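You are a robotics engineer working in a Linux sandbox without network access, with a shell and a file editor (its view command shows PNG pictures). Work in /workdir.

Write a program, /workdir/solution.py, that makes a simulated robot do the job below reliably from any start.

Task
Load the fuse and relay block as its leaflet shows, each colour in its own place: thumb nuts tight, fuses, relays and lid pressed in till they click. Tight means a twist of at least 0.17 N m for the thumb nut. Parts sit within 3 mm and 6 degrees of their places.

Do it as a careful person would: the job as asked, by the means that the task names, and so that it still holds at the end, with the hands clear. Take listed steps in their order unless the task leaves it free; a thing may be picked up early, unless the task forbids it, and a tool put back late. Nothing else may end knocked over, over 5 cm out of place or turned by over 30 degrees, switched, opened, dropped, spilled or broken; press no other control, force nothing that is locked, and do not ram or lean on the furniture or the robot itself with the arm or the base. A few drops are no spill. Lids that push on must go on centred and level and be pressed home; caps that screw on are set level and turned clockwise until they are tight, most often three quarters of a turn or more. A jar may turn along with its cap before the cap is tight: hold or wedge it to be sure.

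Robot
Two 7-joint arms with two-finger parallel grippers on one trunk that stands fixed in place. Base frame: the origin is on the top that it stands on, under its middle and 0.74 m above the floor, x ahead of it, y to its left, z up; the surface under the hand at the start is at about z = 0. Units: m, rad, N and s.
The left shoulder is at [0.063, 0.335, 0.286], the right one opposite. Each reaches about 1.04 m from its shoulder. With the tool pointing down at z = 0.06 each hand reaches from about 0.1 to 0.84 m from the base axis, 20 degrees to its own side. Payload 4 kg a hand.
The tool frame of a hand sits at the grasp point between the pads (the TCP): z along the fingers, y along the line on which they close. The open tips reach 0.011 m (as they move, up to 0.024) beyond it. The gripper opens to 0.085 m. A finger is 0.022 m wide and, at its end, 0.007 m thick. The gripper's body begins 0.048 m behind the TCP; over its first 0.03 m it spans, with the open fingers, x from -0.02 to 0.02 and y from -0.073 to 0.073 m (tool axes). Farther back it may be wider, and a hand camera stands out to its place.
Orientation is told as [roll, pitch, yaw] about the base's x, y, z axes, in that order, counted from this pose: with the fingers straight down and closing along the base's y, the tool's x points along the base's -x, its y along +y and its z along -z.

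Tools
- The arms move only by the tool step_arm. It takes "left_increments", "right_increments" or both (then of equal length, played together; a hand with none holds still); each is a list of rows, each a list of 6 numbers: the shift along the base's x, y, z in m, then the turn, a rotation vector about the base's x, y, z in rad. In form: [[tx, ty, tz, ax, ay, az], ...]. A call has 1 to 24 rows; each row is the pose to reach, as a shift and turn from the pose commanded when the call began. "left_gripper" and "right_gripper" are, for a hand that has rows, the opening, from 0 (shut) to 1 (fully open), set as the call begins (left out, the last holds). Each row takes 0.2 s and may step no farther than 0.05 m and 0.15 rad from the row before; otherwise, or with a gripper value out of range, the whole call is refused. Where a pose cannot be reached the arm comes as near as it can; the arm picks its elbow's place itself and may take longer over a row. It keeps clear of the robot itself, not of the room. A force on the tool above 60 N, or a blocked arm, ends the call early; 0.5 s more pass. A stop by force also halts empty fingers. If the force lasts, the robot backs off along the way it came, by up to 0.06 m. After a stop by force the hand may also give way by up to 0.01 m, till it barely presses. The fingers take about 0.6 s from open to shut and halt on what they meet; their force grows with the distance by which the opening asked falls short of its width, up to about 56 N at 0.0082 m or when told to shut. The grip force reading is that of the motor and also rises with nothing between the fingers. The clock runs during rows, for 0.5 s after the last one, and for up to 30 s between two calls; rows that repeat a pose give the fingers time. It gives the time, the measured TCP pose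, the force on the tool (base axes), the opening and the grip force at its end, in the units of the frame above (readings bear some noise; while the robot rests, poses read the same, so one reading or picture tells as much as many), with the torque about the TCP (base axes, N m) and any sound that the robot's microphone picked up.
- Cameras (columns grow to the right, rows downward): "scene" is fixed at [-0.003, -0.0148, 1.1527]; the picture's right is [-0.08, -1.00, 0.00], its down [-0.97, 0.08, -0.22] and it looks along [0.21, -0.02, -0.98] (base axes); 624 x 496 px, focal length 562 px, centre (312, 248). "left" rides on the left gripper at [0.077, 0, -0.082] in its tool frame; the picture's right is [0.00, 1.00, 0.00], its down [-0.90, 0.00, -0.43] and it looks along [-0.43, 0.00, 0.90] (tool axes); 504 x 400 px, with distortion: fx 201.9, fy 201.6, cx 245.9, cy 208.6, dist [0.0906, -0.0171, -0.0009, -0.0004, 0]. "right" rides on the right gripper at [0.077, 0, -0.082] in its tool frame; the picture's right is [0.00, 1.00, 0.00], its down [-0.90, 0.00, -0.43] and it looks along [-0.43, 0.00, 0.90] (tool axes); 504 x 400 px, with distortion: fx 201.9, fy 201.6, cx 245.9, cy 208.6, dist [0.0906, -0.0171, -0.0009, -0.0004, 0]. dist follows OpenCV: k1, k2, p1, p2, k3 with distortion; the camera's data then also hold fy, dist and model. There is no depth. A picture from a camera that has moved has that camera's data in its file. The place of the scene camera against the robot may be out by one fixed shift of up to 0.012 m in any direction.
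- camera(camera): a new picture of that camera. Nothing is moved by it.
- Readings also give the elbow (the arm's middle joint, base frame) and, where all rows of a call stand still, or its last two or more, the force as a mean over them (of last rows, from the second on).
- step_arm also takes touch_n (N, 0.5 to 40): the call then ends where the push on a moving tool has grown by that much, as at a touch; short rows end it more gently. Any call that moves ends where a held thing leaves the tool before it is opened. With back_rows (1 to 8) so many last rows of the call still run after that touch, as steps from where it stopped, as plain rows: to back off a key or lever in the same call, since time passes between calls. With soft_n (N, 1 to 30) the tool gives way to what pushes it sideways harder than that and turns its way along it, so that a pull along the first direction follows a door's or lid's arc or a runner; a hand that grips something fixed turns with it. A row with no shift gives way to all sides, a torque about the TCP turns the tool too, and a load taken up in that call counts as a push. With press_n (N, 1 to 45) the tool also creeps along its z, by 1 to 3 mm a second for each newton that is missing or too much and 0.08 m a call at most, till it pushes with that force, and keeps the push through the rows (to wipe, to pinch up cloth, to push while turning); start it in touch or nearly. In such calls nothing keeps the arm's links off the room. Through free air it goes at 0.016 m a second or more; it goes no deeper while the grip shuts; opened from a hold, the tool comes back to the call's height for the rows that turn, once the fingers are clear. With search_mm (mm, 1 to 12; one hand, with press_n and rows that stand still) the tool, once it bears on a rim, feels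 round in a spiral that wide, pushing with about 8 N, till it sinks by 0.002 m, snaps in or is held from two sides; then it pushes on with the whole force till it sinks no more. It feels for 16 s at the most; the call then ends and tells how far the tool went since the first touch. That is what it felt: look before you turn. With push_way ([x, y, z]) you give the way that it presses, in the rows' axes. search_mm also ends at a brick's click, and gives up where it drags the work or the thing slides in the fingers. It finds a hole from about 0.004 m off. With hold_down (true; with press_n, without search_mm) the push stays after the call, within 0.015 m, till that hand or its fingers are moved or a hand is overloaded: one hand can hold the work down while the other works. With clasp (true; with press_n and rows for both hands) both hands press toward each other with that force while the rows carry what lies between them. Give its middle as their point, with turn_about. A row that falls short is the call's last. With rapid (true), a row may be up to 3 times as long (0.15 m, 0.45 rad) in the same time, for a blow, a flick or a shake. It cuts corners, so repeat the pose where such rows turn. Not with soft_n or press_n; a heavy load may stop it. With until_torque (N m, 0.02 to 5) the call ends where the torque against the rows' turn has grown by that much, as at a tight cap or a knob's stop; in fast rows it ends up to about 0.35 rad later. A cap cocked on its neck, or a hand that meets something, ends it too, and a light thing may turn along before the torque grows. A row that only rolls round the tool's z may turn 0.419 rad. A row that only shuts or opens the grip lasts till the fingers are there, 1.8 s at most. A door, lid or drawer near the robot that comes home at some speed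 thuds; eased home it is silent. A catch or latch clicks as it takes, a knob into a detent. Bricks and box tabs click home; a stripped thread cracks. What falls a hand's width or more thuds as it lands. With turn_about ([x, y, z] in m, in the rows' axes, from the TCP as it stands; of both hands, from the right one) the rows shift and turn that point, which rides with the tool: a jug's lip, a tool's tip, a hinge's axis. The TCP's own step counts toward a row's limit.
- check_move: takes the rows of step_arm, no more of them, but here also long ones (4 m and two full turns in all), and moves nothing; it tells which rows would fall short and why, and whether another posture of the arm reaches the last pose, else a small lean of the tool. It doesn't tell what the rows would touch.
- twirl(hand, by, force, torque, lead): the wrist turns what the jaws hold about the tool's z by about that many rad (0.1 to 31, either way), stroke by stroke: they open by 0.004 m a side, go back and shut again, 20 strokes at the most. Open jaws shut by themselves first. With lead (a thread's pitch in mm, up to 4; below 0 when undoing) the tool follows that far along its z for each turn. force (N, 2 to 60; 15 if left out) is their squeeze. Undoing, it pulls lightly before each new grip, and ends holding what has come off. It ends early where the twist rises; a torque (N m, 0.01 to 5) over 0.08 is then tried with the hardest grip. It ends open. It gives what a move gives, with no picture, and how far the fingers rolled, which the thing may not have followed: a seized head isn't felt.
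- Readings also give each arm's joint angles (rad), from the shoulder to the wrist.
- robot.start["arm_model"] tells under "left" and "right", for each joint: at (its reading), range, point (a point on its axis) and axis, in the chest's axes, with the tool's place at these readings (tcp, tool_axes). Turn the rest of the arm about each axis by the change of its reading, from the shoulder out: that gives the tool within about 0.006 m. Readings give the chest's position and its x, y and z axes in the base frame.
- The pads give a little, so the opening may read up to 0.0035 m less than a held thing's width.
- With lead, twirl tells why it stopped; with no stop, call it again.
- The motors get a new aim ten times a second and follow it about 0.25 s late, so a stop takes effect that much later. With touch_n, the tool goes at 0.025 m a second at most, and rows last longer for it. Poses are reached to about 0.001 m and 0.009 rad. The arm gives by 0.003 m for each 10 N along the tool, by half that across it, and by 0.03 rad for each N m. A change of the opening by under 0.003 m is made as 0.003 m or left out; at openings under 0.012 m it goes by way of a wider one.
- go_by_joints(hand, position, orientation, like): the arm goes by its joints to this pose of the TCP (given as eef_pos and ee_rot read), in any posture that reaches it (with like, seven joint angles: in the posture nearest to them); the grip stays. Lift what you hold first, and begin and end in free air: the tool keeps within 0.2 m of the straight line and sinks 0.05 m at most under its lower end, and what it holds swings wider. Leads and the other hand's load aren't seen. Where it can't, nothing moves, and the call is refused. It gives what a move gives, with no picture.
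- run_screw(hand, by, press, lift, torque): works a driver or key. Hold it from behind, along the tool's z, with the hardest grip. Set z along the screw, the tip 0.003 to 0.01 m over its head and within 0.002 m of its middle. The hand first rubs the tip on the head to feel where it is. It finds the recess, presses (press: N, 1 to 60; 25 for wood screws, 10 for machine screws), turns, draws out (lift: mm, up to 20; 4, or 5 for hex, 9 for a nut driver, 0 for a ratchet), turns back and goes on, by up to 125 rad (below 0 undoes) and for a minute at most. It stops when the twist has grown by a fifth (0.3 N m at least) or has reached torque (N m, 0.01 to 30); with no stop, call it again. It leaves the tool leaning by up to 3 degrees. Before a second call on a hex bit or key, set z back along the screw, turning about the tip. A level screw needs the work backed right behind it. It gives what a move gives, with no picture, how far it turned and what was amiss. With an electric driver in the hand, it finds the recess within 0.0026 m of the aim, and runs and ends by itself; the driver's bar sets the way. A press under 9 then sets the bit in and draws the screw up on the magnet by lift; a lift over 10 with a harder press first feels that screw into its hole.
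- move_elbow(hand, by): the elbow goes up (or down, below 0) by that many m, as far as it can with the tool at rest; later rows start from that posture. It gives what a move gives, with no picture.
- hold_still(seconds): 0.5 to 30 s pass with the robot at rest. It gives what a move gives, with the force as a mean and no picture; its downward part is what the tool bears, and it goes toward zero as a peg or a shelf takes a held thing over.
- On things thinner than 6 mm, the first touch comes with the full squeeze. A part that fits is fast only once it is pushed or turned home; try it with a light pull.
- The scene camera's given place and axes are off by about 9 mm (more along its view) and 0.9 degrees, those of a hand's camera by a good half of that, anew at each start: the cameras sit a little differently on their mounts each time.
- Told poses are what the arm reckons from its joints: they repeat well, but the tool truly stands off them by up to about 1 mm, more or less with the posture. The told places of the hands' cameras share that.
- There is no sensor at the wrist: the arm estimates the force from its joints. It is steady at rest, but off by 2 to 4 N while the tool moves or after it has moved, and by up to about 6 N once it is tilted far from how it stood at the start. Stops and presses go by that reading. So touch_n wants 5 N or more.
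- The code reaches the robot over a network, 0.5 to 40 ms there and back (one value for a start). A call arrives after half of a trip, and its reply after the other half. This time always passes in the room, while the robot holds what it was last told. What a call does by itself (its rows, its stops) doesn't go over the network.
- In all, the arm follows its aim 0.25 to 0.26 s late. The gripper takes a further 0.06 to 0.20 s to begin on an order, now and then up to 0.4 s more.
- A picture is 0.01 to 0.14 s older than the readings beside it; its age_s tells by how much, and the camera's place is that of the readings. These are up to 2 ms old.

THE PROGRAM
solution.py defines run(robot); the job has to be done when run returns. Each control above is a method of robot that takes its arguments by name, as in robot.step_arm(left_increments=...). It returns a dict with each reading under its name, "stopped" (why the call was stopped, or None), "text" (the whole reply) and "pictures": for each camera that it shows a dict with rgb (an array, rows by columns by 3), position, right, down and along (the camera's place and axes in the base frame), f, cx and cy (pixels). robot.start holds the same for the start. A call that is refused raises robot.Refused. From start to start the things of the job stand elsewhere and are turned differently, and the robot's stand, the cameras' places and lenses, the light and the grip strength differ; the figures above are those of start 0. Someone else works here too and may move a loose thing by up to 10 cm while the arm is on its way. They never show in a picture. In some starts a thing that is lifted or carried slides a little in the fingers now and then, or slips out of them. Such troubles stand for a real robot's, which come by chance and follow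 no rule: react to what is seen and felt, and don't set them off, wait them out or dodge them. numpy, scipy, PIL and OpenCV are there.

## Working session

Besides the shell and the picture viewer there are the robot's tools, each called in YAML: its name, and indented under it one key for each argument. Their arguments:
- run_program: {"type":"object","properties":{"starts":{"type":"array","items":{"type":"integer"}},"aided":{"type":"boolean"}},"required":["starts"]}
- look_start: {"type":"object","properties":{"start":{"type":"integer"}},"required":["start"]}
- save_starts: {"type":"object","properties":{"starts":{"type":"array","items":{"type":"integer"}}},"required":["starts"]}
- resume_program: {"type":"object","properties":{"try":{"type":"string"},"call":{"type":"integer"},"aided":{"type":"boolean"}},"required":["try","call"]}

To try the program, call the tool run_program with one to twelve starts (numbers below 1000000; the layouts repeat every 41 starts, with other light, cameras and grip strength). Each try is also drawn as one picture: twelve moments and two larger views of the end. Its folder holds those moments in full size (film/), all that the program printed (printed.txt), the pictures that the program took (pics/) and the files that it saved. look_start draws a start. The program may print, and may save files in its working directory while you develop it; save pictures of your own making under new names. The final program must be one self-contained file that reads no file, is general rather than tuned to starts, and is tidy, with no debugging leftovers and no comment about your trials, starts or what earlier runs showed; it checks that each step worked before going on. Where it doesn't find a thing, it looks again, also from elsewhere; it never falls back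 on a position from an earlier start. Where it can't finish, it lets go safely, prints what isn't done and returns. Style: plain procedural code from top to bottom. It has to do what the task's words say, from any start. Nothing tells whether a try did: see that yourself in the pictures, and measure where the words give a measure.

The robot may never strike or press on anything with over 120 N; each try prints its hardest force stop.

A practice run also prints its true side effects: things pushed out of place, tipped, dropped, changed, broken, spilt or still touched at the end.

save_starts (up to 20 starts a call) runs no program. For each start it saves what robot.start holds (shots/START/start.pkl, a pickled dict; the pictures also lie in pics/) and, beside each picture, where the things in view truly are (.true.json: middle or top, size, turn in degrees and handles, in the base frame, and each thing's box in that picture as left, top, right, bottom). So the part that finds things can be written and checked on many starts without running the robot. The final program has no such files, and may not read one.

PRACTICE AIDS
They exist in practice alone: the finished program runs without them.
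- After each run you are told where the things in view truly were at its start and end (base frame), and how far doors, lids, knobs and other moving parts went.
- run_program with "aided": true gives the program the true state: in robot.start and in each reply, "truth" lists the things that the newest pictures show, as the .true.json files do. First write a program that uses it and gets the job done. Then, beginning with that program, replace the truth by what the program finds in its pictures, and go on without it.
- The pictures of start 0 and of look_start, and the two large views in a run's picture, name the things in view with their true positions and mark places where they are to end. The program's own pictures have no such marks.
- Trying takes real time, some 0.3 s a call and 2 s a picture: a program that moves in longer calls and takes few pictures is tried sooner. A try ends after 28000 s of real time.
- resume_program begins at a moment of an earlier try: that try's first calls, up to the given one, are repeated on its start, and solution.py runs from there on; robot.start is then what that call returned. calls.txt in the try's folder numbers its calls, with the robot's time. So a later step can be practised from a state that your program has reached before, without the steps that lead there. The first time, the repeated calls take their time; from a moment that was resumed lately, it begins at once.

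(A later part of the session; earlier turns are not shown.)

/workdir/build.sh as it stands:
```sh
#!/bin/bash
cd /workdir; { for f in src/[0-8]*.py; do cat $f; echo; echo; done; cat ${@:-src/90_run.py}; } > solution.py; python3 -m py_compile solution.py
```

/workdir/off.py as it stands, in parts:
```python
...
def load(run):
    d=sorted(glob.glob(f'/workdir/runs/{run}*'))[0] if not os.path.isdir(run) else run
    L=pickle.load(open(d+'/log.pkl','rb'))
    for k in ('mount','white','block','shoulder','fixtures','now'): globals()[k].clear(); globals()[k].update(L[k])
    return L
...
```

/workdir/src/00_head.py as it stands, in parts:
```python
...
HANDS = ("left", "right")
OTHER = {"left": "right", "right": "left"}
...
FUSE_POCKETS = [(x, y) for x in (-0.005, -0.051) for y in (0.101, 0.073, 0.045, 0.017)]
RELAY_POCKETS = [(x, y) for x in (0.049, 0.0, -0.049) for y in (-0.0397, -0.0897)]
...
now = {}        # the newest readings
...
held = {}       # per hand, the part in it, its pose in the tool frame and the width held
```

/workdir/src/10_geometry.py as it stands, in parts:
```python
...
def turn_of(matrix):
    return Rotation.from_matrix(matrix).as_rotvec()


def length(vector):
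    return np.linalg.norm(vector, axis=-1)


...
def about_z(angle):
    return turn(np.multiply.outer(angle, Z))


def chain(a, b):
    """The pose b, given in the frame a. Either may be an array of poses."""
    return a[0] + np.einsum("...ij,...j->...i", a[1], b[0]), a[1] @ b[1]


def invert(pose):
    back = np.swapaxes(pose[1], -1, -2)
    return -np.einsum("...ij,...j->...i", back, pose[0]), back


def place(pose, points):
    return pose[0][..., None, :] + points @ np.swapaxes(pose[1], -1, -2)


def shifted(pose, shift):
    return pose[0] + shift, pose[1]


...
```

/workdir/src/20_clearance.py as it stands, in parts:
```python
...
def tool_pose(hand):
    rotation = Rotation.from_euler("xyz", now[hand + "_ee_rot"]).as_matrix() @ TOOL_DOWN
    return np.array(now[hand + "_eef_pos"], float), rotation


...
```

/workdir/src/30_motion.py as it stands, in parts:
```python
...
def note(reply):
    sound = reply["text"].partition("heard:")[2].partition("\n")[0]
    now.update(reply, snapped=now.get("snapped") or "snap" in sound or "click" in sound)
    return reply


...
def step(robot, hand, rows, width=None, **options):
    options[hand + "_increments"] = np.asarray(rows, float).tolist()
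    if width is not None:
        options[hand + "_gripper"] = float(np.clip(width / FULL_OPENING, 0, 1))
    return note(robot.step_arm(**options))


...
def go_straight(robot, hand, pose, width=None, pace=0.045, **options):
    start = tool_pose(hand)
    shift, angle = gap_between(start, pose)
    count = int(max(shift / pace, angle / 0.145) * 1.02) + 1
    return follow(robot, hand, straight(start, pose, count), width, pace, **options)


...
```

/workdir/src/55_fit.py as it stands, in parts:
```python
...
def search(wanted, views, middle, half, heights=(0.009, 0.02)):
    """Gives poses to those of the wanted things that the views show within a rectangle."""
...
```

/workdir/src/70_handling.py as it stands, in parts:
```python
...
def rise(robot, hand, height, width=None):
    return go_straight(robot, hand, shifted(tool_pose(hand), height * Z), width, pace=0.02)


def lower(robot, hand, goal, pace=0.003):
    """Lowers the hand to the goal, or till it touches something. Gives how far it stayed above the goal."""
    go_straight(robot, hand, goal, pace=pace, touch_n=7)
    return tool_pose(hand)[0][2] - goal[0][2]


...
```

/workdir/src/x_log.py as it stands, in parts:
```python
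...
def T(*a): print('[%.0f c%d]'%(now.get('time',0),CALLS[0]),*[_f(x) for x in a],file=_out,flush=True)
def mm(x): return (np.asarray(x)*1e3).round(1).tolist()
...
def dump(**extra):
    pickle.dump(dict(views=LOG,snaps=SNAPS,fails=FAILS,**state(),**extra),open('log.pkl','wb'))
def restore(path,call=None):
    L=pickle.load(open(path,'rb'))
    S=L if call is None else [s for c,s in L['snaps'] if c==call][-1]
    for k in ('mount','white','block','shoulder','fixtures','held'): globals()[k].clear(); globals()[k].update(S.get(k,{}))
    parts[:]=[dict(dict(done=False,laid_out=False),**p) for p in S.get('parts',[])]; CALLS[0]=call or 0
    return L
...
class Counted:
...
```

View /workdir/runs/021_start5/film.png

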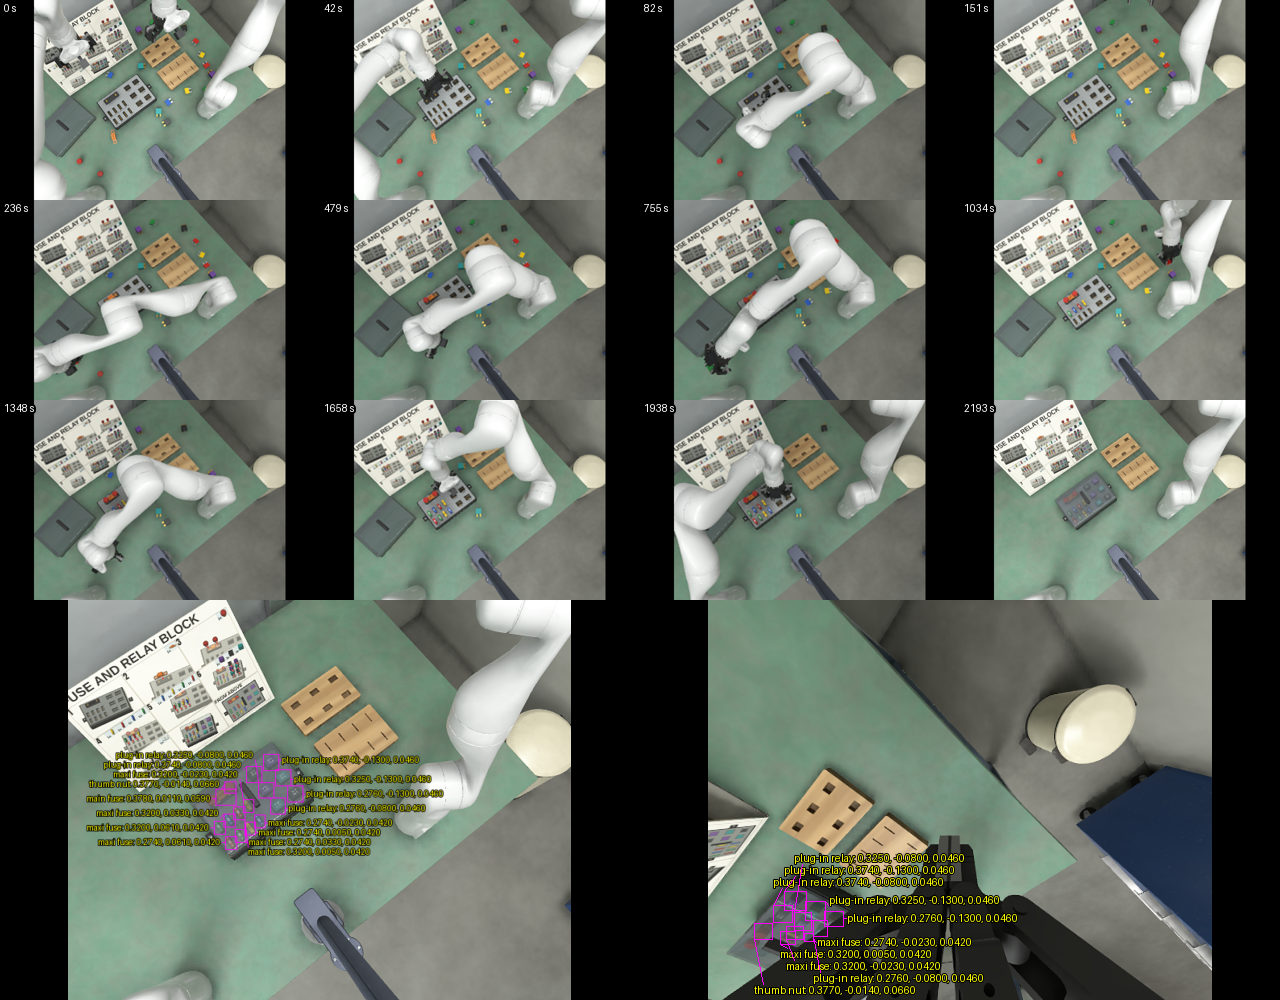

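```bash
cd /workdir; sed -n '/454 c176/,/613 c268/p' runs/021_start4/trace.txt | cut -c1-200; for s in 19 5 7; do echo "## $s"; grep -B5 "not in" runs/021_start$s/trace.txt | cut -c1-200; done; sed -n '/1563 c732/,$p' runs/021_start5/trace.txt | grep '!\|==' | cut -c1-160
```

```text
[454 c176] == red thumb nut [52.4, 26.0]
[454 c176]   take right stage [141.1, 264.3, 12.5] up[0.0, 0.0, 1.0] v4.0 w25 gap8 tilt15
[458 c179]     refit [-0.5, -0.3, 0.0] 0.0deg fill 0.66 true-bel [0.4, -1.0, 0.5] tilt 0 yaw 43.0
[464 c184]     short right [0.455, 0.196, 0.035] [0.85, 0.6, 0.33, 0.17, -0.2, -2.42] right hand would fall short: row 8, 9, 10, 11, 12, 13, 14, 15, 16 (row 8: joint 4, 6 at its end (1 is at the shoul
[464 c185]     short right [0.455, 0.196, 0.035] [0.85, 0.6, 0.33, 0.17, -0.2, -2.42] right hand would fall short: row 21, 22, 23, 24 (row 21: joint 7 at its end (1 is at the shoulder); short by 0.039
[464 c185]    !travel failed right [0.455, 0.196, 0.075] None [1.27, 0.94, -0.05, 1.17, -0.24, 1.09, -1.3]
[464 c185]     set down False [455.4, 199.8, 12.5] None
[464 c185]   !put aside
[473 c191]     refit [-0.7, 1.7, 0.0] 0.0deg fill 0.65 true-bel [0.1, -0.9, 0.5] tilt 0 yaw 51.0
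[473 c191]     set down True [135.5, 241.1, 12.5] [-0.7, 1.7, 0.0]
[473 c191]   take right stage [134.9, 242.9, 12.5] up[0.0, 0.0, 1.0] v4.1 w25 gap8 tilt15
[477 c194]     refit [0.1, -0.1, 0.0] 0.0deg fill 0.66 true-bel [0.1, -0.8, 0.5] tilt 0 yaw 51.0
[497 c205]     refit [0.5, -0.3, 0.0] 0.0deg fill 0.66 true-bel [0.1, -0.5, 0.5] tilt 0 yaw -100.0
[497 c205]     set down True [455.4, 199.8, 12.5] [0.5, -0.3, 0.0]
[497 c205]   take left direct [455.9, 199.5, 12.5] up[0.0, 0.0, 1.0] v2.1 w25 gap8 tilt0
[511 c212]     refit [0.6, -0.3, 0.0] 0.0deg fill 0.67 true-bel [-0.4, -0.2, 0.5] tilt 0 yaw -100.0
[523 c219]     held: seen [-0.3, 0.8, 0.0] -5mrad true-bel [0.3, -0.0, -0.4] tilt 1 yaw 50.0
[528 c222]     in [1.1, 0.9, 2.7]
[528 c223]       twirl 4.363 [376.1, 187.3, 99.8] the grip shut on nothing [0.28, 0.01, -0.03]
[552 c225]       twirl 0.0 [377.1, 187.0, 99.9] the jaws are shut, and hold nothing [0.12, -0.1, -0.11]
[555 c227]       twirl 0.0 [377.9, 186.6, 99.7] the jaws are shut, and hold nothing [0.09, 0.01, -0.21]
[558 c229]       twirl 0.0 [377.9, 186.6, 99.7] the jaws are shut, and hold nothing [0.07, 0.01, -0.21]
[561 c231]       twirl 0.0 [376.8, 186.9, 99.8] the jaws are shut, and hold nothing [0.01, 0.03, -0.18]
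[563 c233]       twirl 0.0 [376.9, 186.9, 99.8] the jaws are shut, and hold nothing [0.02, 0.02, -0.18]
[566 c235]       twirl 0.0 [377.7, 186.7, 100.0] the jaws are shut, and hold nothing [-0.06, -0.05, -0.25]
[569 c237]       twirl 0.0 [377.7, 186.7, 100.0] the jaws are shut, and hold nothing [-0.07, -0.05, -0.25]
[572 c239]       twirl 0.0 [377.7, 186.7, 100.0] the jaws are shut, and hold nothing [-0.06, -0.06, -0.25]
[574 c241]       twirl 0.0 [376.8, 186.8, 99.8] the jaws are shut, and hold nothing [0.11, 0.06, -0.28]
[577 c243]       twirl 0.0 [377.8, 186.4, 99.9] the jaws are shut, and hold nothing [0.03, 0.07, -0.33]
[580 c245]       twirl 0.0 [377.8, 186.4, 99.9] the jaws are shut, and hold nothing [0.04, 0.06, -0.32]
[582 c246]   !not tight p [376.8, 186.9, 99.8] F [-0.4, -0.7, -1.1] w 0.0 | 
[585 c248]   !lost red thumb nut [377.4, 186.7, 66.5] True
[613 c268]   closer [358.8, 189.7, 60.0] up[0.0, -0.95, -0.31] true-bel [0.2, 0.3, -1.0] tilt 105 yaw 77.0
## 19
[1473 c672]   take right direct [175.0, -411.1, 11.0] up[1.0, 0.0, 0.0] v1.8 w28 gap8 tilt60
[1481 c676]     refit [0.9, 0.6, 0.0] 1.2deg fill 0.82 true-bel [0.1, -0.5, 0.0] tilt 90 yaw -40.0
[1492 c683]     held: seen [-2.1, 0.0, -0.4] 1mrad true-bel [-0.3, -0.4, 0.7] tilt 0 yaw -90.0
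[1498 c686]       step p [333.9, -129.1, 82.5] F [-1.8, 1.2, -1.1] w 28.0 | stopped in row 13 (right hand): TOUCH
[1500 c687]       step p [334.1, -129.1, 82.5] F [-1.3, 1.7, -0.5] w 28.0 | stopped in row 6 (right hand): TOUCH
[1500 c687]   !not in [0.4, 0.2, 5.2]
## 5
[1228 c524]   take left direct [94.2, -199.6, 4.5] up[1.0, 0.0, 0.0] v0.2 w29 gap8 tilt60
[1234 c528]     refit [-0.2, 0.5, 0.0] 0.2deg fill 0.80 true-bel [0.0, 0.1, 0.5] tilt 90 yaw -120.0
[1245 c535]     held: seen [-0.1, -0.1, -0.4] -4mrad true-bel [-0.3, 1.7, -2.0] tilt 1 yaw -90.0
[1251 c538]       step p [274.8, -14.1, 78.1] F [0.4, -1.6, 0.9] w 29.2 | stopped in row 14 (left hand): TOUCH
[1254 c539]       step p [274.8, -14.4, 75.1] F [0.7, -1.6, 1.1] w 29.2 | stopped in row 7 (left hand): TOUCH
[1254 c539]   !not in [0.4, -0.7, 3.1]
--
[1510 c701]   take left direct [215.8, 120.3, 11.0] up[1.0, 0.0, 0.0] v3.0 w28 gap8 tilt60
[1518 c705]     refit [0.8, 0.8, 0.0] 0.6deg fill 0.71 true-bel [-0.5, 0.9, 0.0] tilt 90 yaw 150.0
[1530 c712]     held: seen [0.2, 0.1, -0.6] -4mrad true-bel [2.3, 0.6, 0.7] tilt 4 yaw 90.0
[1536 c715]       step p [361.4, -80.9, 84.2] F [1.3, -0.7, 0.1] w 27.9 | stopped in row 13 (left hand): TOUCH
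[1538 c716]       step p [360.9, -80.8, 84.1] F [1.0, -1.4, -0.1] w 27.9 | stopped in row 7 (left hand): TOUCH
[1538 c716]   !not in [-0.6, -0.8, 5.3]
--
[1768 c855]   take right direct [373.3, -480.5, 11.0] up[1.0, 0.0, 0.0] v3.0 w28 gap8 tilt60
[1772 c858]     refit [-0.6, 1.3, 0.0] 2.2deg fill 0.79 true-bel [0.3, -2.8, -0.0] tilt 90 yaw 0.0
[1784 c865]     held: seen [-1.4, 0.4, 0.7] -2mrad true-bel [-1.9, -0.1, -2.8] tilt 1 yaw -90.0
[1790 c868]       step p [335.8, -78.5, 85.7] F [-0.4, -0.8, 2.7] w 27.9 | stopped in row 12 (right hand): TOUCH
[1792 c869]       step p [336.0, -78.4, 85.6] F [0.1, -1.0, 3.1] w 27.9 | stopped in row 6 (right hand): TOUCH
[1792 c869]   !not in [0.5, 0.4, 7.2]
--
[1848 c903]   take right direct [432.8, -209.5, 11.0] up[1.0, 0.0, 0.0] v1.9 w28 gap8 tilt45
[1858 c907]     refit [1.0, 0.1, 0.0] 0.4deg fill 0.90 true-bel [-0.8, 0.4, 0.0] tilt 90 yaw 149.0
[1870 c914]     held: seen [-2.5, -0.2, 0.1] -4mrad true-bel [-0.3, -0.6, 0.7] tilt 1 yaw -91.0
[1876 c917]       step p [340.8, -129.4, 80.2] F [0.7, -0.3, 2.0] w 27.9 | stopped in row 13 (right hand): TOUCH
[1878 c918]       step p [341.1, -129.3, 80.2] F [0.6, -0.4, 0.9] w 27.9 | stopped in row 6 (right hand): TOUCH
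[1878 c918]   !not in [0.5, 0.1, 4.8]
## 7
[843 c305]     set down True [497.2, -279.7, 4.5] [-0.3, -0.9, 0.0]
[843 c305]   take right direct [496.9, -280.6, 4.5] up[1.0, 0.0, 0.0] v0.2 w29 gap8 tilt60
[846 c308]     refit [-0.5, 0.5, 0.0] 1.2deg fill 0.90 true-bel [0.6, 1.1, 0.5] tilt 90 yaw 90.0
[859 c316]     held: seen [0.0, -0.3, -0.0] -8mrad true-bel [-0.8, 0.0, -1.6] tilt 1 yaw -91.0
[866 c319]       step p [320.4, 185.4, 76.4] F [1.2, 1.8, -3.4] w 29.2 | stopped in row 15 (right hand): TOUCH
[867 c320]   !not in [0.5, 0.2, 3.2]
[1563 c732]    !travel failed left [0.386, -0.08, 0.118] stopped in row 10 (left hand): the held thing left the tool; the commanded pose is now the measured one
[1563 c732]   !lost black relay [296.0, 114.6, 172.7] True
[1669 c798] == purple relay [49.0, -89.7]
[1746 c842] == purple relay [0.0, -39.7]
[1792 c869]   !not in [0.5, 0.4, 7.2]
[1793 c870]   !put aside
[1848 c903] == teal relay [0.0, -89.7]
[1878 c918]   !not in [0.5, 0.1, 4.8]
[1879 c919]   !put aside
[1927 c950] == teal relay [-49.0, -39.7]
[1974 c976]    !travel failed left [0.289, -0.08, 0.119] stopped in row 18 (left hand): the held thing left the tool; the commanded pose is now the measured one
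[1974 c976]   !lost teal relay [234.6, -147.6, 149.3] True
[2082 c1042] == black relay [-49.0, -89.7]
[2148 c1083] == grey lid [0.0, 0.0]
```

```bash
cd /workdir; python3 - <<'EOF'
import re,glob,numpy as np,collections
D=collections.defaultdict(list)
for f in sorted(glob.glob('runs/021_*/trace.txt')):
    kind=None
    for l in open(f):
        m=re.search(r'== (\w+) ([\w ]+) \[',l)
        if m: kind=m.group(2)
        m=re.search(r'held: seen (\[.*?\]) (-?\d+)mrad(?: true-bel (\[.*?\]) tilt (\d+))?',l)
        if m: seen=eval(m.group(1)); tb=eval(m.group(3)) if m.group(3) else None; tilt=m.group(4)
        m=re.search(r' in (\[.*?\])',l)
        if m and 'step' not in l: D[kind].append((eval(m.group(1))[2],tb,tilt))
        m=re.search(r'push from (\S+) to (\S+) F (\[.*?\])',l)
        if m: D['push '+kind].append((float(m.group(1)),float(m.group(2)),eval(m.group(3))[2]))
for k,v in D.items():
    if k.startswith('push'): a=np.array(v); print(k,len(v),'from',a[:,0].min(),a[:,0].max(),'to',a[:,1].min(),a[:,1].max(),'F',a[:,2].min(),a[:,2].max())
    else: print(k,sorted(x[0] for x in v)); print('   err',sorted(round(float(np.hypot(*x[1][:2])),1) for x in v if x[1])[-12:],'tilt',sorted(int(x[2]) for x in v if x[2])[-8:])
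EOF
```

```text
main fuse [0.1, 0.2, 0.2, 0.3, 0.6, 1.7]
   err [0.6, 0.6, 0.7, 1.0, 1.9, 2.0] tilt [0, 0, 0, 0, 1, 1]
thumb nut [-0.0, 0.1, 0.2, 0.4, 0.7, 1.2, 1.2, 1.3, 1.3, 1.4, 2.2, 2.2, 2.7]
   err [0.3, 0.4, 0.4, 0.8, 0.9, 0.9, 1.2, 50.3, 50.9, 186.9, 237.9, 333.4] tilt [0, 0, 0, 0, 0, 1, 1, 1]
fuse [-1.8, -1.6, -1.4, -1.3, -1.2, -1.0, -1.0, -0.7, -0.6, -0.3, -0.1, 0.2, 0.3, 0.4, 0.4, 0.4, 0.5, 0.5, 0.5, 0.6, 0.6, 0.6, 0.6, 0.8, 0.8, 1.0, 1.0, 1.0, 1.0, 1.0, 1.2, 1.2, 1.2, 1.2, 1.2, 1.3, 1.3, 1.3, 1.3, 1.3, 1.3, 1.3, 1.4, 1.4, 1.4, 1.4, 2.2, 2.8, 3.1, 3.2]
   err [1.1, 1.2, 1.3, 1.3, 1.3, 1.3, 1.3, 1.4, 1.4, 1.5, 1.7, 1.8] tilt [1, 1, 1, 1, 1, 1, 1, 2]
push fuse 48 from 2.3 6.8 to -1.7 1.5 F 9.9 32.8
relay [-0.8, -0.8, -0.5, -0.4, -0.4, -0.3, -0.1, -0.0, -0.0, -0.0, 0.1, 0.1, 0.1, 0.2, 0.2, 0.2, 0.3, 0.3, 0.6, 0.6, 0.7, 0.7, 0.7, 0.8, 1.0, 1.0, 1.0, 1.0, 1.2, 1.3, 1.4, 1.4, 1.7, 2.0, 2.1, 2.9, 4.8, 5.2, 5.3, 7.2]
   err [0.9, 1.0, 1.0, 1.3, 1.4, 1.5, 1.7, 1.9, 1.9, 2.2, 2.4, 2.5] tilt [1, 1, 1, 1, 1, 1, 2, 4]
push relay 36 from 5.5 9.1 to -0.2 1.6 F 21.3 45.2
lid [-0.3, 0.0, 0.1, 0.2, 0.2, 0.4]
   err [0.2, 0.3, 0.3, 1.0, 1.5, 2.5] tilt [0, 0, 1, 1, 1, 1]
push lid 6 from 0.9 1.6 to -1.2 -0.2 F 13.2 33.7
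```

```bash
cd /workdir; cat > ins.py <<'EOF'
# insertion errors: python3 ins.py RUNS...
import re,sys,pickle,numpy as np,collections
exec(open('/workdir/src/00_head.py').read()); exec(open('/workdir/src/10_geometry.py').read())
rows=[]
for d in sys.argv[1:]:
    L=pickle.load(open(d+'/log.pkl','rb'))
    tr=[v for v in L['views'] if v.get('truth')][-1]['truth']
    bl=L['block']['left']; offs=[]
    for t in tr:
        P={'maxi fuse':FUSE_POCKETS,'plug-in relay':RELAY_POCKETS}.get(t['name'])
        if P and t['tilt']<3 and t['centre'][2]>.04:
            o=[np.array(t['centre'][:2])-p for p in P]; o=min(o,key=lambda a:length(a-bl[0][:2]))
            if length(o-bl[0][:2])<.004: offs.append(o)
    c=np.median(offs,0); print(d,'true block',(c*1e3).round(1),{h:((L['block'][h][0][:2]-c)*1e3).round(1).tolist()+[round(turn_of(L['block'][h][1])[2]*1e3)] for h in HANDS})
    for l in open(d+'/trace.txt'):
        m=re.search(r'== (\w+) ([\w ]+) (\[.*\])',l)
        if m: kind=m.group(2); pl=np.array(eval(m.group(3)))/1e3
        m=re.search(r'take (\w+) direct',l)
        if m: hand=m.group(1)
        m=re.search(r'held: seen (\[.*?\]) (-?\d+)mrad(?: true-bel (\[.*?\]) tilt (\d+))?',l)
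        if m: seen=np.array(eval(m.group(1))); tb=np.array(eval(m.group(3))) if m.group(3) else np.full(3,999.)
        m=re.search(r'(not)? in (\[.*?\])',l)
        if m and 'step' not in l and kind!='lid' and abs(tb).max()<12:
            bel=place(L['block'][hand],np.r_[pl,0][None])[0][:2]; e0=(bel-c-pl)*1e3+tb[:2]; dr=np.array(eval(m.group(2)))
            rows.append((kind,hand,pl*1e3,e0,e0+seen[:2],dr,tb,d[-7:],l.split()[1],seen))
for kind in ('main fuse','thumb nut','fuse','relay'):
    R=[r for r in rows if r[0]==kind]
    for name,k in (('plain',3),('seen',4)):
        e=np.array([r[k] for r in R]); print(kind,name,len(R),'mean',e.mean(0).round(2),'sd',e.std(0).round(2),'max',abs(e).max(0).round(1))
    for r in R:
        if kind=='thumb nut' or abs(r[4]).max()>1.6 or r[5][2]>3: print('   ',r[7],r[8],r[1],r[2],'plain',r[3].round(1),'seen',r[4].round(1),'in',r[5],'tb',r[6])
EOF
python3 ins.py runs/021_*
```

```text
runs/021_start19 true block [325. -40.] {'left': [-0.5, -0.1, 2], 'right': [-1.2, 0.4, 1]}
runs/021_start2 true block [325.  60.] {'left': [0.1, -0.5, 2], 'right': [-0.4, -1.1, 4]}
runs/021_start28 true block [ 325. -140.] {'left': [-0.1, 0.4, 0], 'right': [-0.7, 1.0, 4]}
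runs/021_start4 true block [325. 160.] {'left': [0.2, 0.1, -4], 'right': [0.1, 0.6, -4]}
runs/021_start5 true block [325. -40.] {'left': [0.4, -0.2, -5], 'right': [0.1, 0.5, -4]}
runs/021_start7 true block [325. 160.] {'left': [-1.5, -0.7, 8], 'right': [-0.7, -1.0, -8]}
main fuse plain 6 mean [-0.27  0.1 ] sd [0.6  1.17] max [1.1 2.2]
main fuse seen 6 mean [ 0.22 -0.12] sd [0.35 1.17] max [0.7 2.1]
    start28 c144] left [52.4 51.5] plain [-0.3 -1.6] seen [-0.4 -1.6] in [-0.5  2.4  0.1] tb [-0.2 -2.  -0.4]
    _start5 c136] right [52.4 51.5] plain [0.1 2.2] seen [0.3 2.1] in [-0.4 -3.   1.7] tb [-0.2  1.9 -2.3]
thumb nut plain 8 mean [-0.02 -0.22] sd [0.62 0.29] max [1.  0.6]
thumb nut seen 8 mean [0.08 0.01] sd [0.46 0.56] max [1.  1.4]
    start19 c154] left [52.4 77. ] plain [-0.2 -0.6] seen [0.1 0.2] in [-0.2 -1.1  1.2] tb [ 0.5 -0.6 -0.4]
    _start2 c179] left [52.4 26. ] plain [ 1.  -0.4] seen [1.  0.2] in [-1.  -0.4  1.4] tb [ 0.9 -0.   0.8]
    start28 c179] left [52.4 77. ] plain [-0.1  0.2] seen [0.3 0.1] in [-0.6 -0.6  0.4] tb [-0.  -0.2  0. ]
    start28 c224] left [52.4 26. ] plain [-0.5  0.3] seen [-0.5  0.2] in [ 0.1 -0.8  1.3] tb [-0.4 -0.1 -0.2]
    _start4 c222] left [52.4 26. ] plain [ 0.6 -0.1] seen [0.3 0.7] in [1.1 0.9 2.7] tb [ 0.3 -0.  -0.4]
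    _start4 c342] left [52.4 26. ] plain [ 0.5 -0.4] seen [0.2 0.1] in [-0.5 -0.9  0.2] tb [ 0.2 -0.3  1.1]
    _start5 c215] right [52.4 26. ] plain [-0.5 -0.3] seen [-0.4  0.1] in [-0.2 -0.7  2.2] tb [-0.7 -0.6 -2.2]
    _start7 c172] left [52.4 77. ] plain [-1.  -0.4] seen [-0.4 -1.4] in [-0.4  0.1 -0. ] tb [ 1.2 -0.1  0.4]
fuse plain 50 mean [-0.25 -0.03] sd [0.63 0.95] max [1.6 2.7]
fuse seen 50 mean [-0.41  0.27] sd [0.62 0.87] max [1.9 1.9]
    start19 c421] left [-51. 101.] plain [-0.2  1. ] seen [-0.2  1.7] in [ 0.1 -0.3  1.3] tb [0.5 1.2 0.1]
    start19 c500] right [-51.  45.] plain [-1.3  0.9] seen [-1.9  1.2] in [ 1.   0.4 -1. ] tb [-0.1  0.6  1.5]
    start28 c252] right [ -5. 101.] plain [-0.1  1.6] seen [0.5 1.9] in [0.4 0.7 0.4] tb [1.  0.7 0.6]
    _start5 c539] left [-51.  45.] plain [0.3 1.7] seen [0.2 1.6] in [ 0.4 -0.7  3.1] tb [-0.3  1.7 -2. ]
    _start5 c621] right [-51.  45.] plain [0.9 0.8] seen [0.1 1.7] in [ 0.5 -0.   1. ] tb [0.6 0.1 0.6]
    _start7 c320] right [-5. 45.] plain [-1.1 -1. ] seen [-1.1 -1.3] in [0.5 0.2 3.2] tb [-0.8  0.  -1.6]
    _start7 c463] left [-51.  73.] plain [-1.1 -2.7] seen [-0.7 -1.7] in [0.  0.3 0.8] tb [ 1.  -1.5 -0.8]
relay plain 40 mean [ 0.02 -0.09] sd [0.91 0.65] max [2.5 1.5]
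relay seen 40 mean [-0.27 -0.14] sd [1.39 0.69] max [3.5 1.6]
    start19 c611] right [ 49.  -89.7] plain [-0.4 -0. ] seen [-2.4 -0.4] in [1.6 0.5 0.2] tb [ 0.7 -0.4  1.8]
    start19 c687] right [  0.  -89.7] plain [-1.4 -0. ] seen [-3.5 -0. ] in [0.4 0.2 5.2] tb [-0.3 -0.4  0.7]
    start28 c573] right [ 49.  -39.7] plain [0.6 0.3] seen [-2.   0.1] in [1.3 0.2 1.7] tb [ 1.1 -0.9 -0.4]
    _start5 c716] left [ 49.  -39.7] plain [2.5 0.2] seen [2.7 0.3] in [-0.6 -0.8  5.3] tb [2.3 0.6 0.7]
    _start5 c869] right [  0.  -39.7] plain [-2.   0.4] seen [-3.4  0.8] in [0.5 0.4 7.2] tb [-1.9 -0.1 -2.8]
    _start5 c918] right [  0.  -89.7] plain [-0.5 -0.1] seen [-3.  -0.3] in [0.5 0.1 4.8] tb [-0.3 -0.6  0.7]
    _start5 c1030] right [-49.  -39.7] plain [0.7 0.3] seen [1.7 0.1] in [-1.  -0.1  0.6] tb [ 0.8 -0.4  0.5]
    _start7 c626] right [ 49.  -89.7] plain [-1.1 -1.2] seen [-2.   0.3] in [0.9 0.3 1.2] tb [0.3 0.2 1.3]
    _start7 c758] right [  0.  -89.7] plain [-1.4 -0.7] seen [-2.9 -0.5] in [1.6 0.1 2. ] tb [-0.   0.3 -0.8]
```

```bash
cd /workdir; cat >> ins.py <<'EOF'
if __import__('os').environ.get('ALT'):
  for kind in ('main fuse','thumb nut','fuse','relay',None):
    R=[r for r in rows if kind in (None,r[0])]
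    print(kind,[(k,np.sqrt(np.mean([(r[3]+k*r[9][:2])**2 for r in R],0)).round(2).tolist()) for k in (0,.3,.5,1)])
  B={d[-7:]:pickle.load(open(d+'/log.pkl','rb'))['block'] for d in sys.argv[1:]}
  for wy,wp in ((0,0),(.5,0),(.5,.5),(0,.5),('zero',0)):
    E=[]
    for r in rows:
        b=B[r[7]]; h=r[1]; o=OTHER[h]; yaw=lambda h:turn_of(b[h][1])[2]
        y=0 if wy=='zero' else (1-wy)*yaw(h)+wy*yaw(o); p=(1-wp)*b[h][0]+wp*b[o][0]; q=np.r_[r[2]/1e3,0][None]
        E.append(r[3]+1e3*(place((p,about_z(y)),q)-place(b[h],q))[0,:2])
    E=np.array(E); print(wy,wp,np.sqrt((E**2).mean(0)).round(2),abs(E).max(0).round(1))
EOF
ALT=1 python3 ins.py runs/021_* | tail -10; python3 - <<'EOF'
import json,glob
j=json.load(open(glob.glob('/workdir/shots/7/pics/*right.true.json')[0])); 
j=j if isinstance(j,list) else j.get('things',j)
for t in j:
    if t['name'] not in ('maxi fuse','plug-in relay'): print(t)
import collections
print(collections.Counter(t['name'] for f in glob.glob('/workdir/shots/*/pics/*.true.json') for t in (lambda j: j if isinstance(j,list) else j.get('things',j))(json.load(open(f)))))
EOF
```

```text
main fuse [(0, [0.66, 1.17]), (0.3, [0.5, 1.15]), (0.5, [0.42, 1.15]), (1, [0.41, 1.18])]
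thumb nut [(0, [0.62, 0.36]), (0.3, [0.56, 0.33]), (0.5, [0.53, 0.36]), (1, [0.47, 0.56])]
fuse [(0, [0.68, 0.95]), (0.3, [0.67, 0.9]), (0.5, [0.68, 0.89]), (1, [0.74, 0.91])]
relay [(0, [0.91, 0.66]), (0.3, [0.98, 0.65]), (0.5, [1.08, 0.65]), (1, [1.41, 0.7])]
None [(0, [0.77, 0.83]), (0.3, [0.79, 0.8]), (0.5, [0.84, 0.79]), (1, [1.03, 0.83])]
0 0 [0.77 0.83] [2.5 2.7]
0.5 0 [0.69 0.79] [2.5 2.2]
0.5 0.5 [0.76 0.81] [2.4 2.4]
0 0.5 [0.82 0.86] [2.4 2.8]
zero 0 [0.66 0.79] [2.7 2.4]
{'name': 'main fuse', 'centre': [0.22, 0.462, 0.007], 'size': [0.068, 0.019, 0.014], 'yaw': 110.0, 'tilt': 0, 'foot_top_z': [0.0, 0.014]}
{'name': 'thumb nut', 'centre': [0.449, 0.191, 0.013], 'size': [0.025, 0.025, 0.025], 'yaw': 173.0, 'tilt': 0, 'foot_top_z': [0.0, 0.025], 'box': [318, 197, 334, 213]}
Counter({'maxi fuse': 1029, 'plug-in relay': 774, 'thumb nut': 162, 'main fuse': 129, 'fuse block lid': 18})
```

```bash
cd /workdir; cat > mv.py <<'EOF'
# did anything move before it was first handled?
import sys,pickle,numpy as np
for d in sys.argv[1:]:
    L=pickle.load(open(d+'/log.pkl','rb')); seen={}; 
    V=[v for v in L['views'] if v.get('truth')]
    t0=min(s['now']['time'] for c,s in L['snaps'])
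    first=[]
    for v in V:
        for t in v['truth']:
            c=np.array(t['centre'])
            if not any(n==t['name'] and np.linalg.norm(c-p)<.004 for n,p,_ in first): first.append((t['name'],c,v['time']))
    early=[f for f in first if f[2]<=t0]
    import collections
    print(d,dict(collections.Counter(f[0] for f in early)))
EOF
python3 mv.py runs/019_* runs/021_*
```

```text
runs/019_start0 {'main fuse': 1, 'maxi fuse': 8, 'plug-in relay': 6, 'thumb nut': 2}
runs/019_start1 {'main fuse': 1, 'maxi fuse': 8, 'plug-in relay': 6, 'thumb nut': 1}
runs/019_start17 {'main fuse': 1, 'maxi fuse': 8, 'plug-in relay': 6, 'thumb nut': 1}
runs/019_start2 {'main fuse': 1, 'maxi fuse': 8, 'plug-in relay': 6, 'thumb nut': 1}
runs/019_start3 {'main fuse': 1, 'maxi fuse': 8, 'plug-in relay': 6, 'thumb nut': 2, 'fuse block lid': 1, 'fuse board': 1, 'fuse block leaflet': 1, 'relay board': 1}
runs/019_start7 {'main fuse': 1, 'maxi fuse': 8, 'plug-in relay': 6, 'thumb nut': 1}
runs/021_start19 {'main fuse': 1, 'maxi fuse': 8, 'plug-in relay': 6, 'thumb nut': 1}
runs/021_start2 {'main fuse': 1, 'maxi fuse': 8, 'plug-in relay': 6, 'thumb nut': 1}
runs/021_start28 {'main fuse': 1, 'maxi fuse': 8, 'plug-in relay': 6, 'thumb nut': 2, 'fuse block lid': 1, 'fuse board': 1, 'fuse block leaflet': 1}
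runs/021_start4 {'main fuse': 1, 'maxi fuse': 8, 'plug-in relay': 6, 'thumb nut': 1}
runs/021_start5 {'main fuse': 1, 'maxi fuse': 8, 'plug-in relay': 6, 'thumb nut': 1}
runs/021_start7 {'main fuse': 1, 'maxi fuse': 8, 'plug-in relay': 6, 'thumb nut': 1}
```

```bash
cd /workdir; cat > src/x_e10.py <<'EOF'
def run(robot):
    L=restore('/workdir/runs/021_start4/log.pkl',176); note(robot.start); robot=Counted(robot)
    v=[v for v in L['views'] if v['tag']=='set_in' and 520<v['time']<526][0]
    held.update(v['state']['held']); hand='left'
    goal=chain((np.array([.3774,.186,.0735]),tool_pose(hand)[1]@held[hand]['pose'][1]),invert(held[hand]['pose']))
    goal=(goal[0]-np.array([.0003,0,0]),goal[1])
    for dx,dy,srch in [(0,0,0),(1,0,0),(1.5,0,0),(2,0,0),(2.5,0,0),(3,0,0),(4,0,0),(0,2,0),(0,-2,0),(0,0,1),(2.5,0,1),(0,-2.5,1),(-2,2,1)]:
        g=shifted(goal,np.array([dx,dy,0])/1e3)
        go_straight(robot,hand,shifted(g,.008*Z)); go_straight(robot,hand,shifted(g,.008*Z)); a=mm(tool_pose(hand)[0]-goal[0])
        lower(robot,hand,shifted(g,-.003*Z),.0015); b=mm(tool_pose(hand)[0]-goal[0]); F=now[hand+'_contact_force']
        if srch:
            step(robot,hand,np.zeros((2,6)),press_n=9,search_mm=4,push_way=[0,0,-1])
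        else: step(robot,hand,np.zeros((6,6)),press_n=7,soft_n=2)
        T(dx,dy,srch,'above',a,'touch',b,F,'then',mm(tool_pose(hand)[0]-goal[0]),now[hand+'_contact_force'],[(t['centre'],t['tilt']) for t in robot.camera(camera=hand)['truth'] if t['name']=='thumb nut'])
        rise(robot,hand,.008)
    dump()
EOF
./build.sh src/90_run.py src/x_log.py src/x_e10.py; sed -n 217,223p runs/021_start4/calls.txt
```

```text
217 517.3 s check_move
218 522.6 s step_arm
219 522.6 s camera
220 523.3 s step_arm
221 526.0 s step_arm
222 527.8 s step_arm
223 551.8 s twirl
```

resume_program:
  try: "021_start4"
  call: 219
  aided: true

```text
start 4: the program ran to its end; ended at 648 s after 78 calls; force stops 0; side effects: block nut is still touched; picture: runs/022_start4/film.png
truly, at the start (base frame, m): main fuse middle [0.364, 0.37, 0.007], turned 150.0 degrees; maxi fuse middle [0.057, -0.134, 0.005], turned -100.0 degrees; maxi fuse middle [0.157, 0.062, 0.005], turned 10.0 degrees; maxi fuse middle [0.195, -0.107, 0.005], turned 179.0 degrees; maxi fuse middle [0.342, -0.339, 0.005], turned 12.0 degrees; maxi fuse middle [0.191, -0.027, 0.005], turned -136.0 degrees; maxi fuse middle [0.478, -0.289, 0.005], turned 5.0 degrees; maxi fuse middle [0.456, 0.107, 0.005], turned 50.0 degrees; maxi fuse middle [0.483, 0.034, 0.005], turned -120.0 degrees; plug-in relay middle [0.377, -0.28, 0.011], turned 103.0 degrees; plug-in relay middle [0.555, -0.142, 0.011], turned 58.0 degrees; plug-in relay middle [0.274, 0.001, 0.011], turned -110.0 degrees; plug-in relay middle [0.154, 0.152, 0.011], turned 42.0 degrees; plug-in relay middle [0.1, -0.022, 0.011], turned 41.0 degrees; plug-in relay middle [0.423, -0.017, 0.011], turned 4.0 degrees; thumb nut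 middle [0.141, 0.263, 0.013], turned 43.0 degrees
truly, at the end (base frame, m): main fuse middle [0.377, 0.212, 0.059], turned -91.0 degrees; maxi fuse middle [0.057, -0.134, 0.005], turned -100.0 degrees; maxi fuse middle [0.157, 0.062, 0.005], turned 10.0 degrees; maxi fuse middle [0.195, -0.107, 0.005], turned 179.0 degrees; maxi fuse middle [0.342, -0.339, 0.005], turned 12.0 degrees; maxi fuse middle [0.191, -0.027, 0.005], turned -136.0 degrees; maxi fuse middle [0.478, -0.289, 0.005], turned 5.0 degrees; maxi fuse middle [0.456, 0.107, 0.005], turned 50.0 degrees; maxi fuse middle [0.483, 0.034, 0.005], turned -120.0 degrees; plug-in relay middle [0.377, -0.28, 0.011], turned 103.0 degrees; plug-in relay middle [0.555, -0.142, 0.011], turned 58.0 degrees; plug-in relay middle [0.274, 0.001, 0.011], turned -110.0 degrees; plug-in relay middle [0.154, 0.152, 0.011], turned 42.0 degrees; plug-in relay middle [0.1, -0.022, 0.011], turned 41.0 degrees; plug-in relay middle [0.423, -0.017, 0.011], turned 4.0 degrees; thumb nut middle [0.376, 0.183, 0.08], turned 56.0 degrees
```

```bash
cd /workdir; grep -v TOUCH runs/022_start4/trace.txt | cut -c1-330
```

```text
[528 c181] 0 0 0 above [0.5, 0.3, 8.5] touch [0.1, -0.3, 1.3] [-0.4, -0.6, -0.6] then [0.1, -0.3, 1.3] [-2.1, 0.3, 7.3] [([0.377, 0.186, 0.074], 0)]
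[534 c187] 1 0 0 above [0.1, 0.7, 7.7] touch [0.3, -0.3, 1.5] [0.1, -0.1, -0.1] then [0.3, -0.3, 1.5] [-1.6, 0.7, 7.5] [([0.377, 0.186, 0.074], 0)]
[540 c193] 1.5 0 0 above [1.7, -0.1, 7.9] touch [0.5, -0.1, 2.2] [-2.3, -1.5, -0.8] then [0.4, -0.1, 2.2] [-0.6, -0.8, 6.4] [([0.377, 0.186, 0.074], 0)]
[546 c199] 2 0 0 above [1.4, -0.4, 8.0] touch [0.7, -0.2, 2.5] [0.0, -1.1, -0.1] then [0.7, -0.2, 2.5] [-1.1, -0.5, 4.8] [([0.377, 0.186, 0.074], 0)]
[551 c205] 2.5 0 0 above [2.9, 0.3, 7.6] touch [0.8, -0.3, 3.4] [-2.1, -0.1, -0.4] then [0.7, -0.3, 3.4] [-0.2, 0.6, 6.8] [([0.377, 0.186, 0.074], 0)]
[556 c211] 3 0 0 above [2.6, 0.2, 8.6] touch [1.3, 0.1, 3.6] [-2.7, -1.4, 0.1] then [1.2, 0.1, 3.6] [-0.2, -1.1, 4.2] [([0.377, 0.186, 0.074], 0)]
[562 c217] 4 0 0 above [4.2, 0.1, 8.3] touch [4.1, 0.6, 4.0] [0.6, -1.0, -0.8] then [4.3, 0.5, 4.0] [-0.7, -0.1, 6.9] [([0.38, 0.187, 0.075], 0)]
[568 c223] 0 2 0 above [0.6, 2.2, 7.7] touch [0.4, 2.4, 4.1] [-0.3, -0.9, 0.2] then [1.0, -0.1, 3.4] [-0.3, -3.9, 6.7] [([0.377, 0.186, 0.074], 0)]
[573 c229] 0 -2 0 above [-0.4, -1.2, 8.2] touch [0.9, -0.3, 3.4] [-0.2, 2.1, -0.9] then [0.9, -0.2, 3.4] [-0.5, 1.2, 6.1] [([0.377, 0.186, 0.074], 0)]
[594 c234]       step p [377.9, 185.4, 103.9] F [-1.5, 0.0, 7.0] w 23.9 | the left tool went since the first touch: [-0.0002, -0.0003, -0.0002]
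[594 c235] 0 0 1 above [0.7, -0.2, 7.8] touch [1.0, -0.2, 3.5] [0.7, -1.4, 0.4] then [0.8, -0.5, 3.3] [-1.5, 0.0, 7.0] [([0.377, 0.186, 0.074], 0)]
[605 c240]       step p [377.8, 185.7, 104.2] F [0.4, -1.1, -1.5] w 23.9 | the left tool went since the first touch: [-0.0002, 0.0, 0.0] stopped in row 2 (left hand): it sank and bears again, or is held from two sides
[605 c241] 2.5 0 1 above [2.5, 0.4, 8.2] touch [1.0, -0.2, 3.6] [-2.2, -0.7, 1.3] then [0.7, -0.2, 3.6] [0.4, -1.1, -1.5] [([0.377, 0.186, 0.074], 0)]
[626 c246]       step p [377.3, 185.8, 103.9] F [16.2, -7.2, 2.4] w 23.9 | the left tool went since the first touch: [-0.0008, 0.0001, -0.0002]
[626 c247] 0 -2.5 1 above [-0.2, -2.3, 8.0] touch [0.8, -0.1, 3.4] [0.3, 2.5, -0.2] then [0.2, -0.1, 3.3] [16.2, -7.2, 2.4] [([0.377, 0.186, 0.074], 0)]
[647 c252]       step p [377.9, 185.9, 103.8] F [0.8, 3.4, 5.1] w 23.9 | the left tool went since the first touch: [0.002, -0.0025, -0.0007]
[647 c253] -2 2 1 above [-1.6, 2.7, 8.4] touch [-1.4, 2.3, 3.9] [-0.1, -1.1, -1.1] then [0.8, 0.0, 3.2] [0.8, 3.4, 5.1] [([0.377, 0.186, 0.074], 0)]
```

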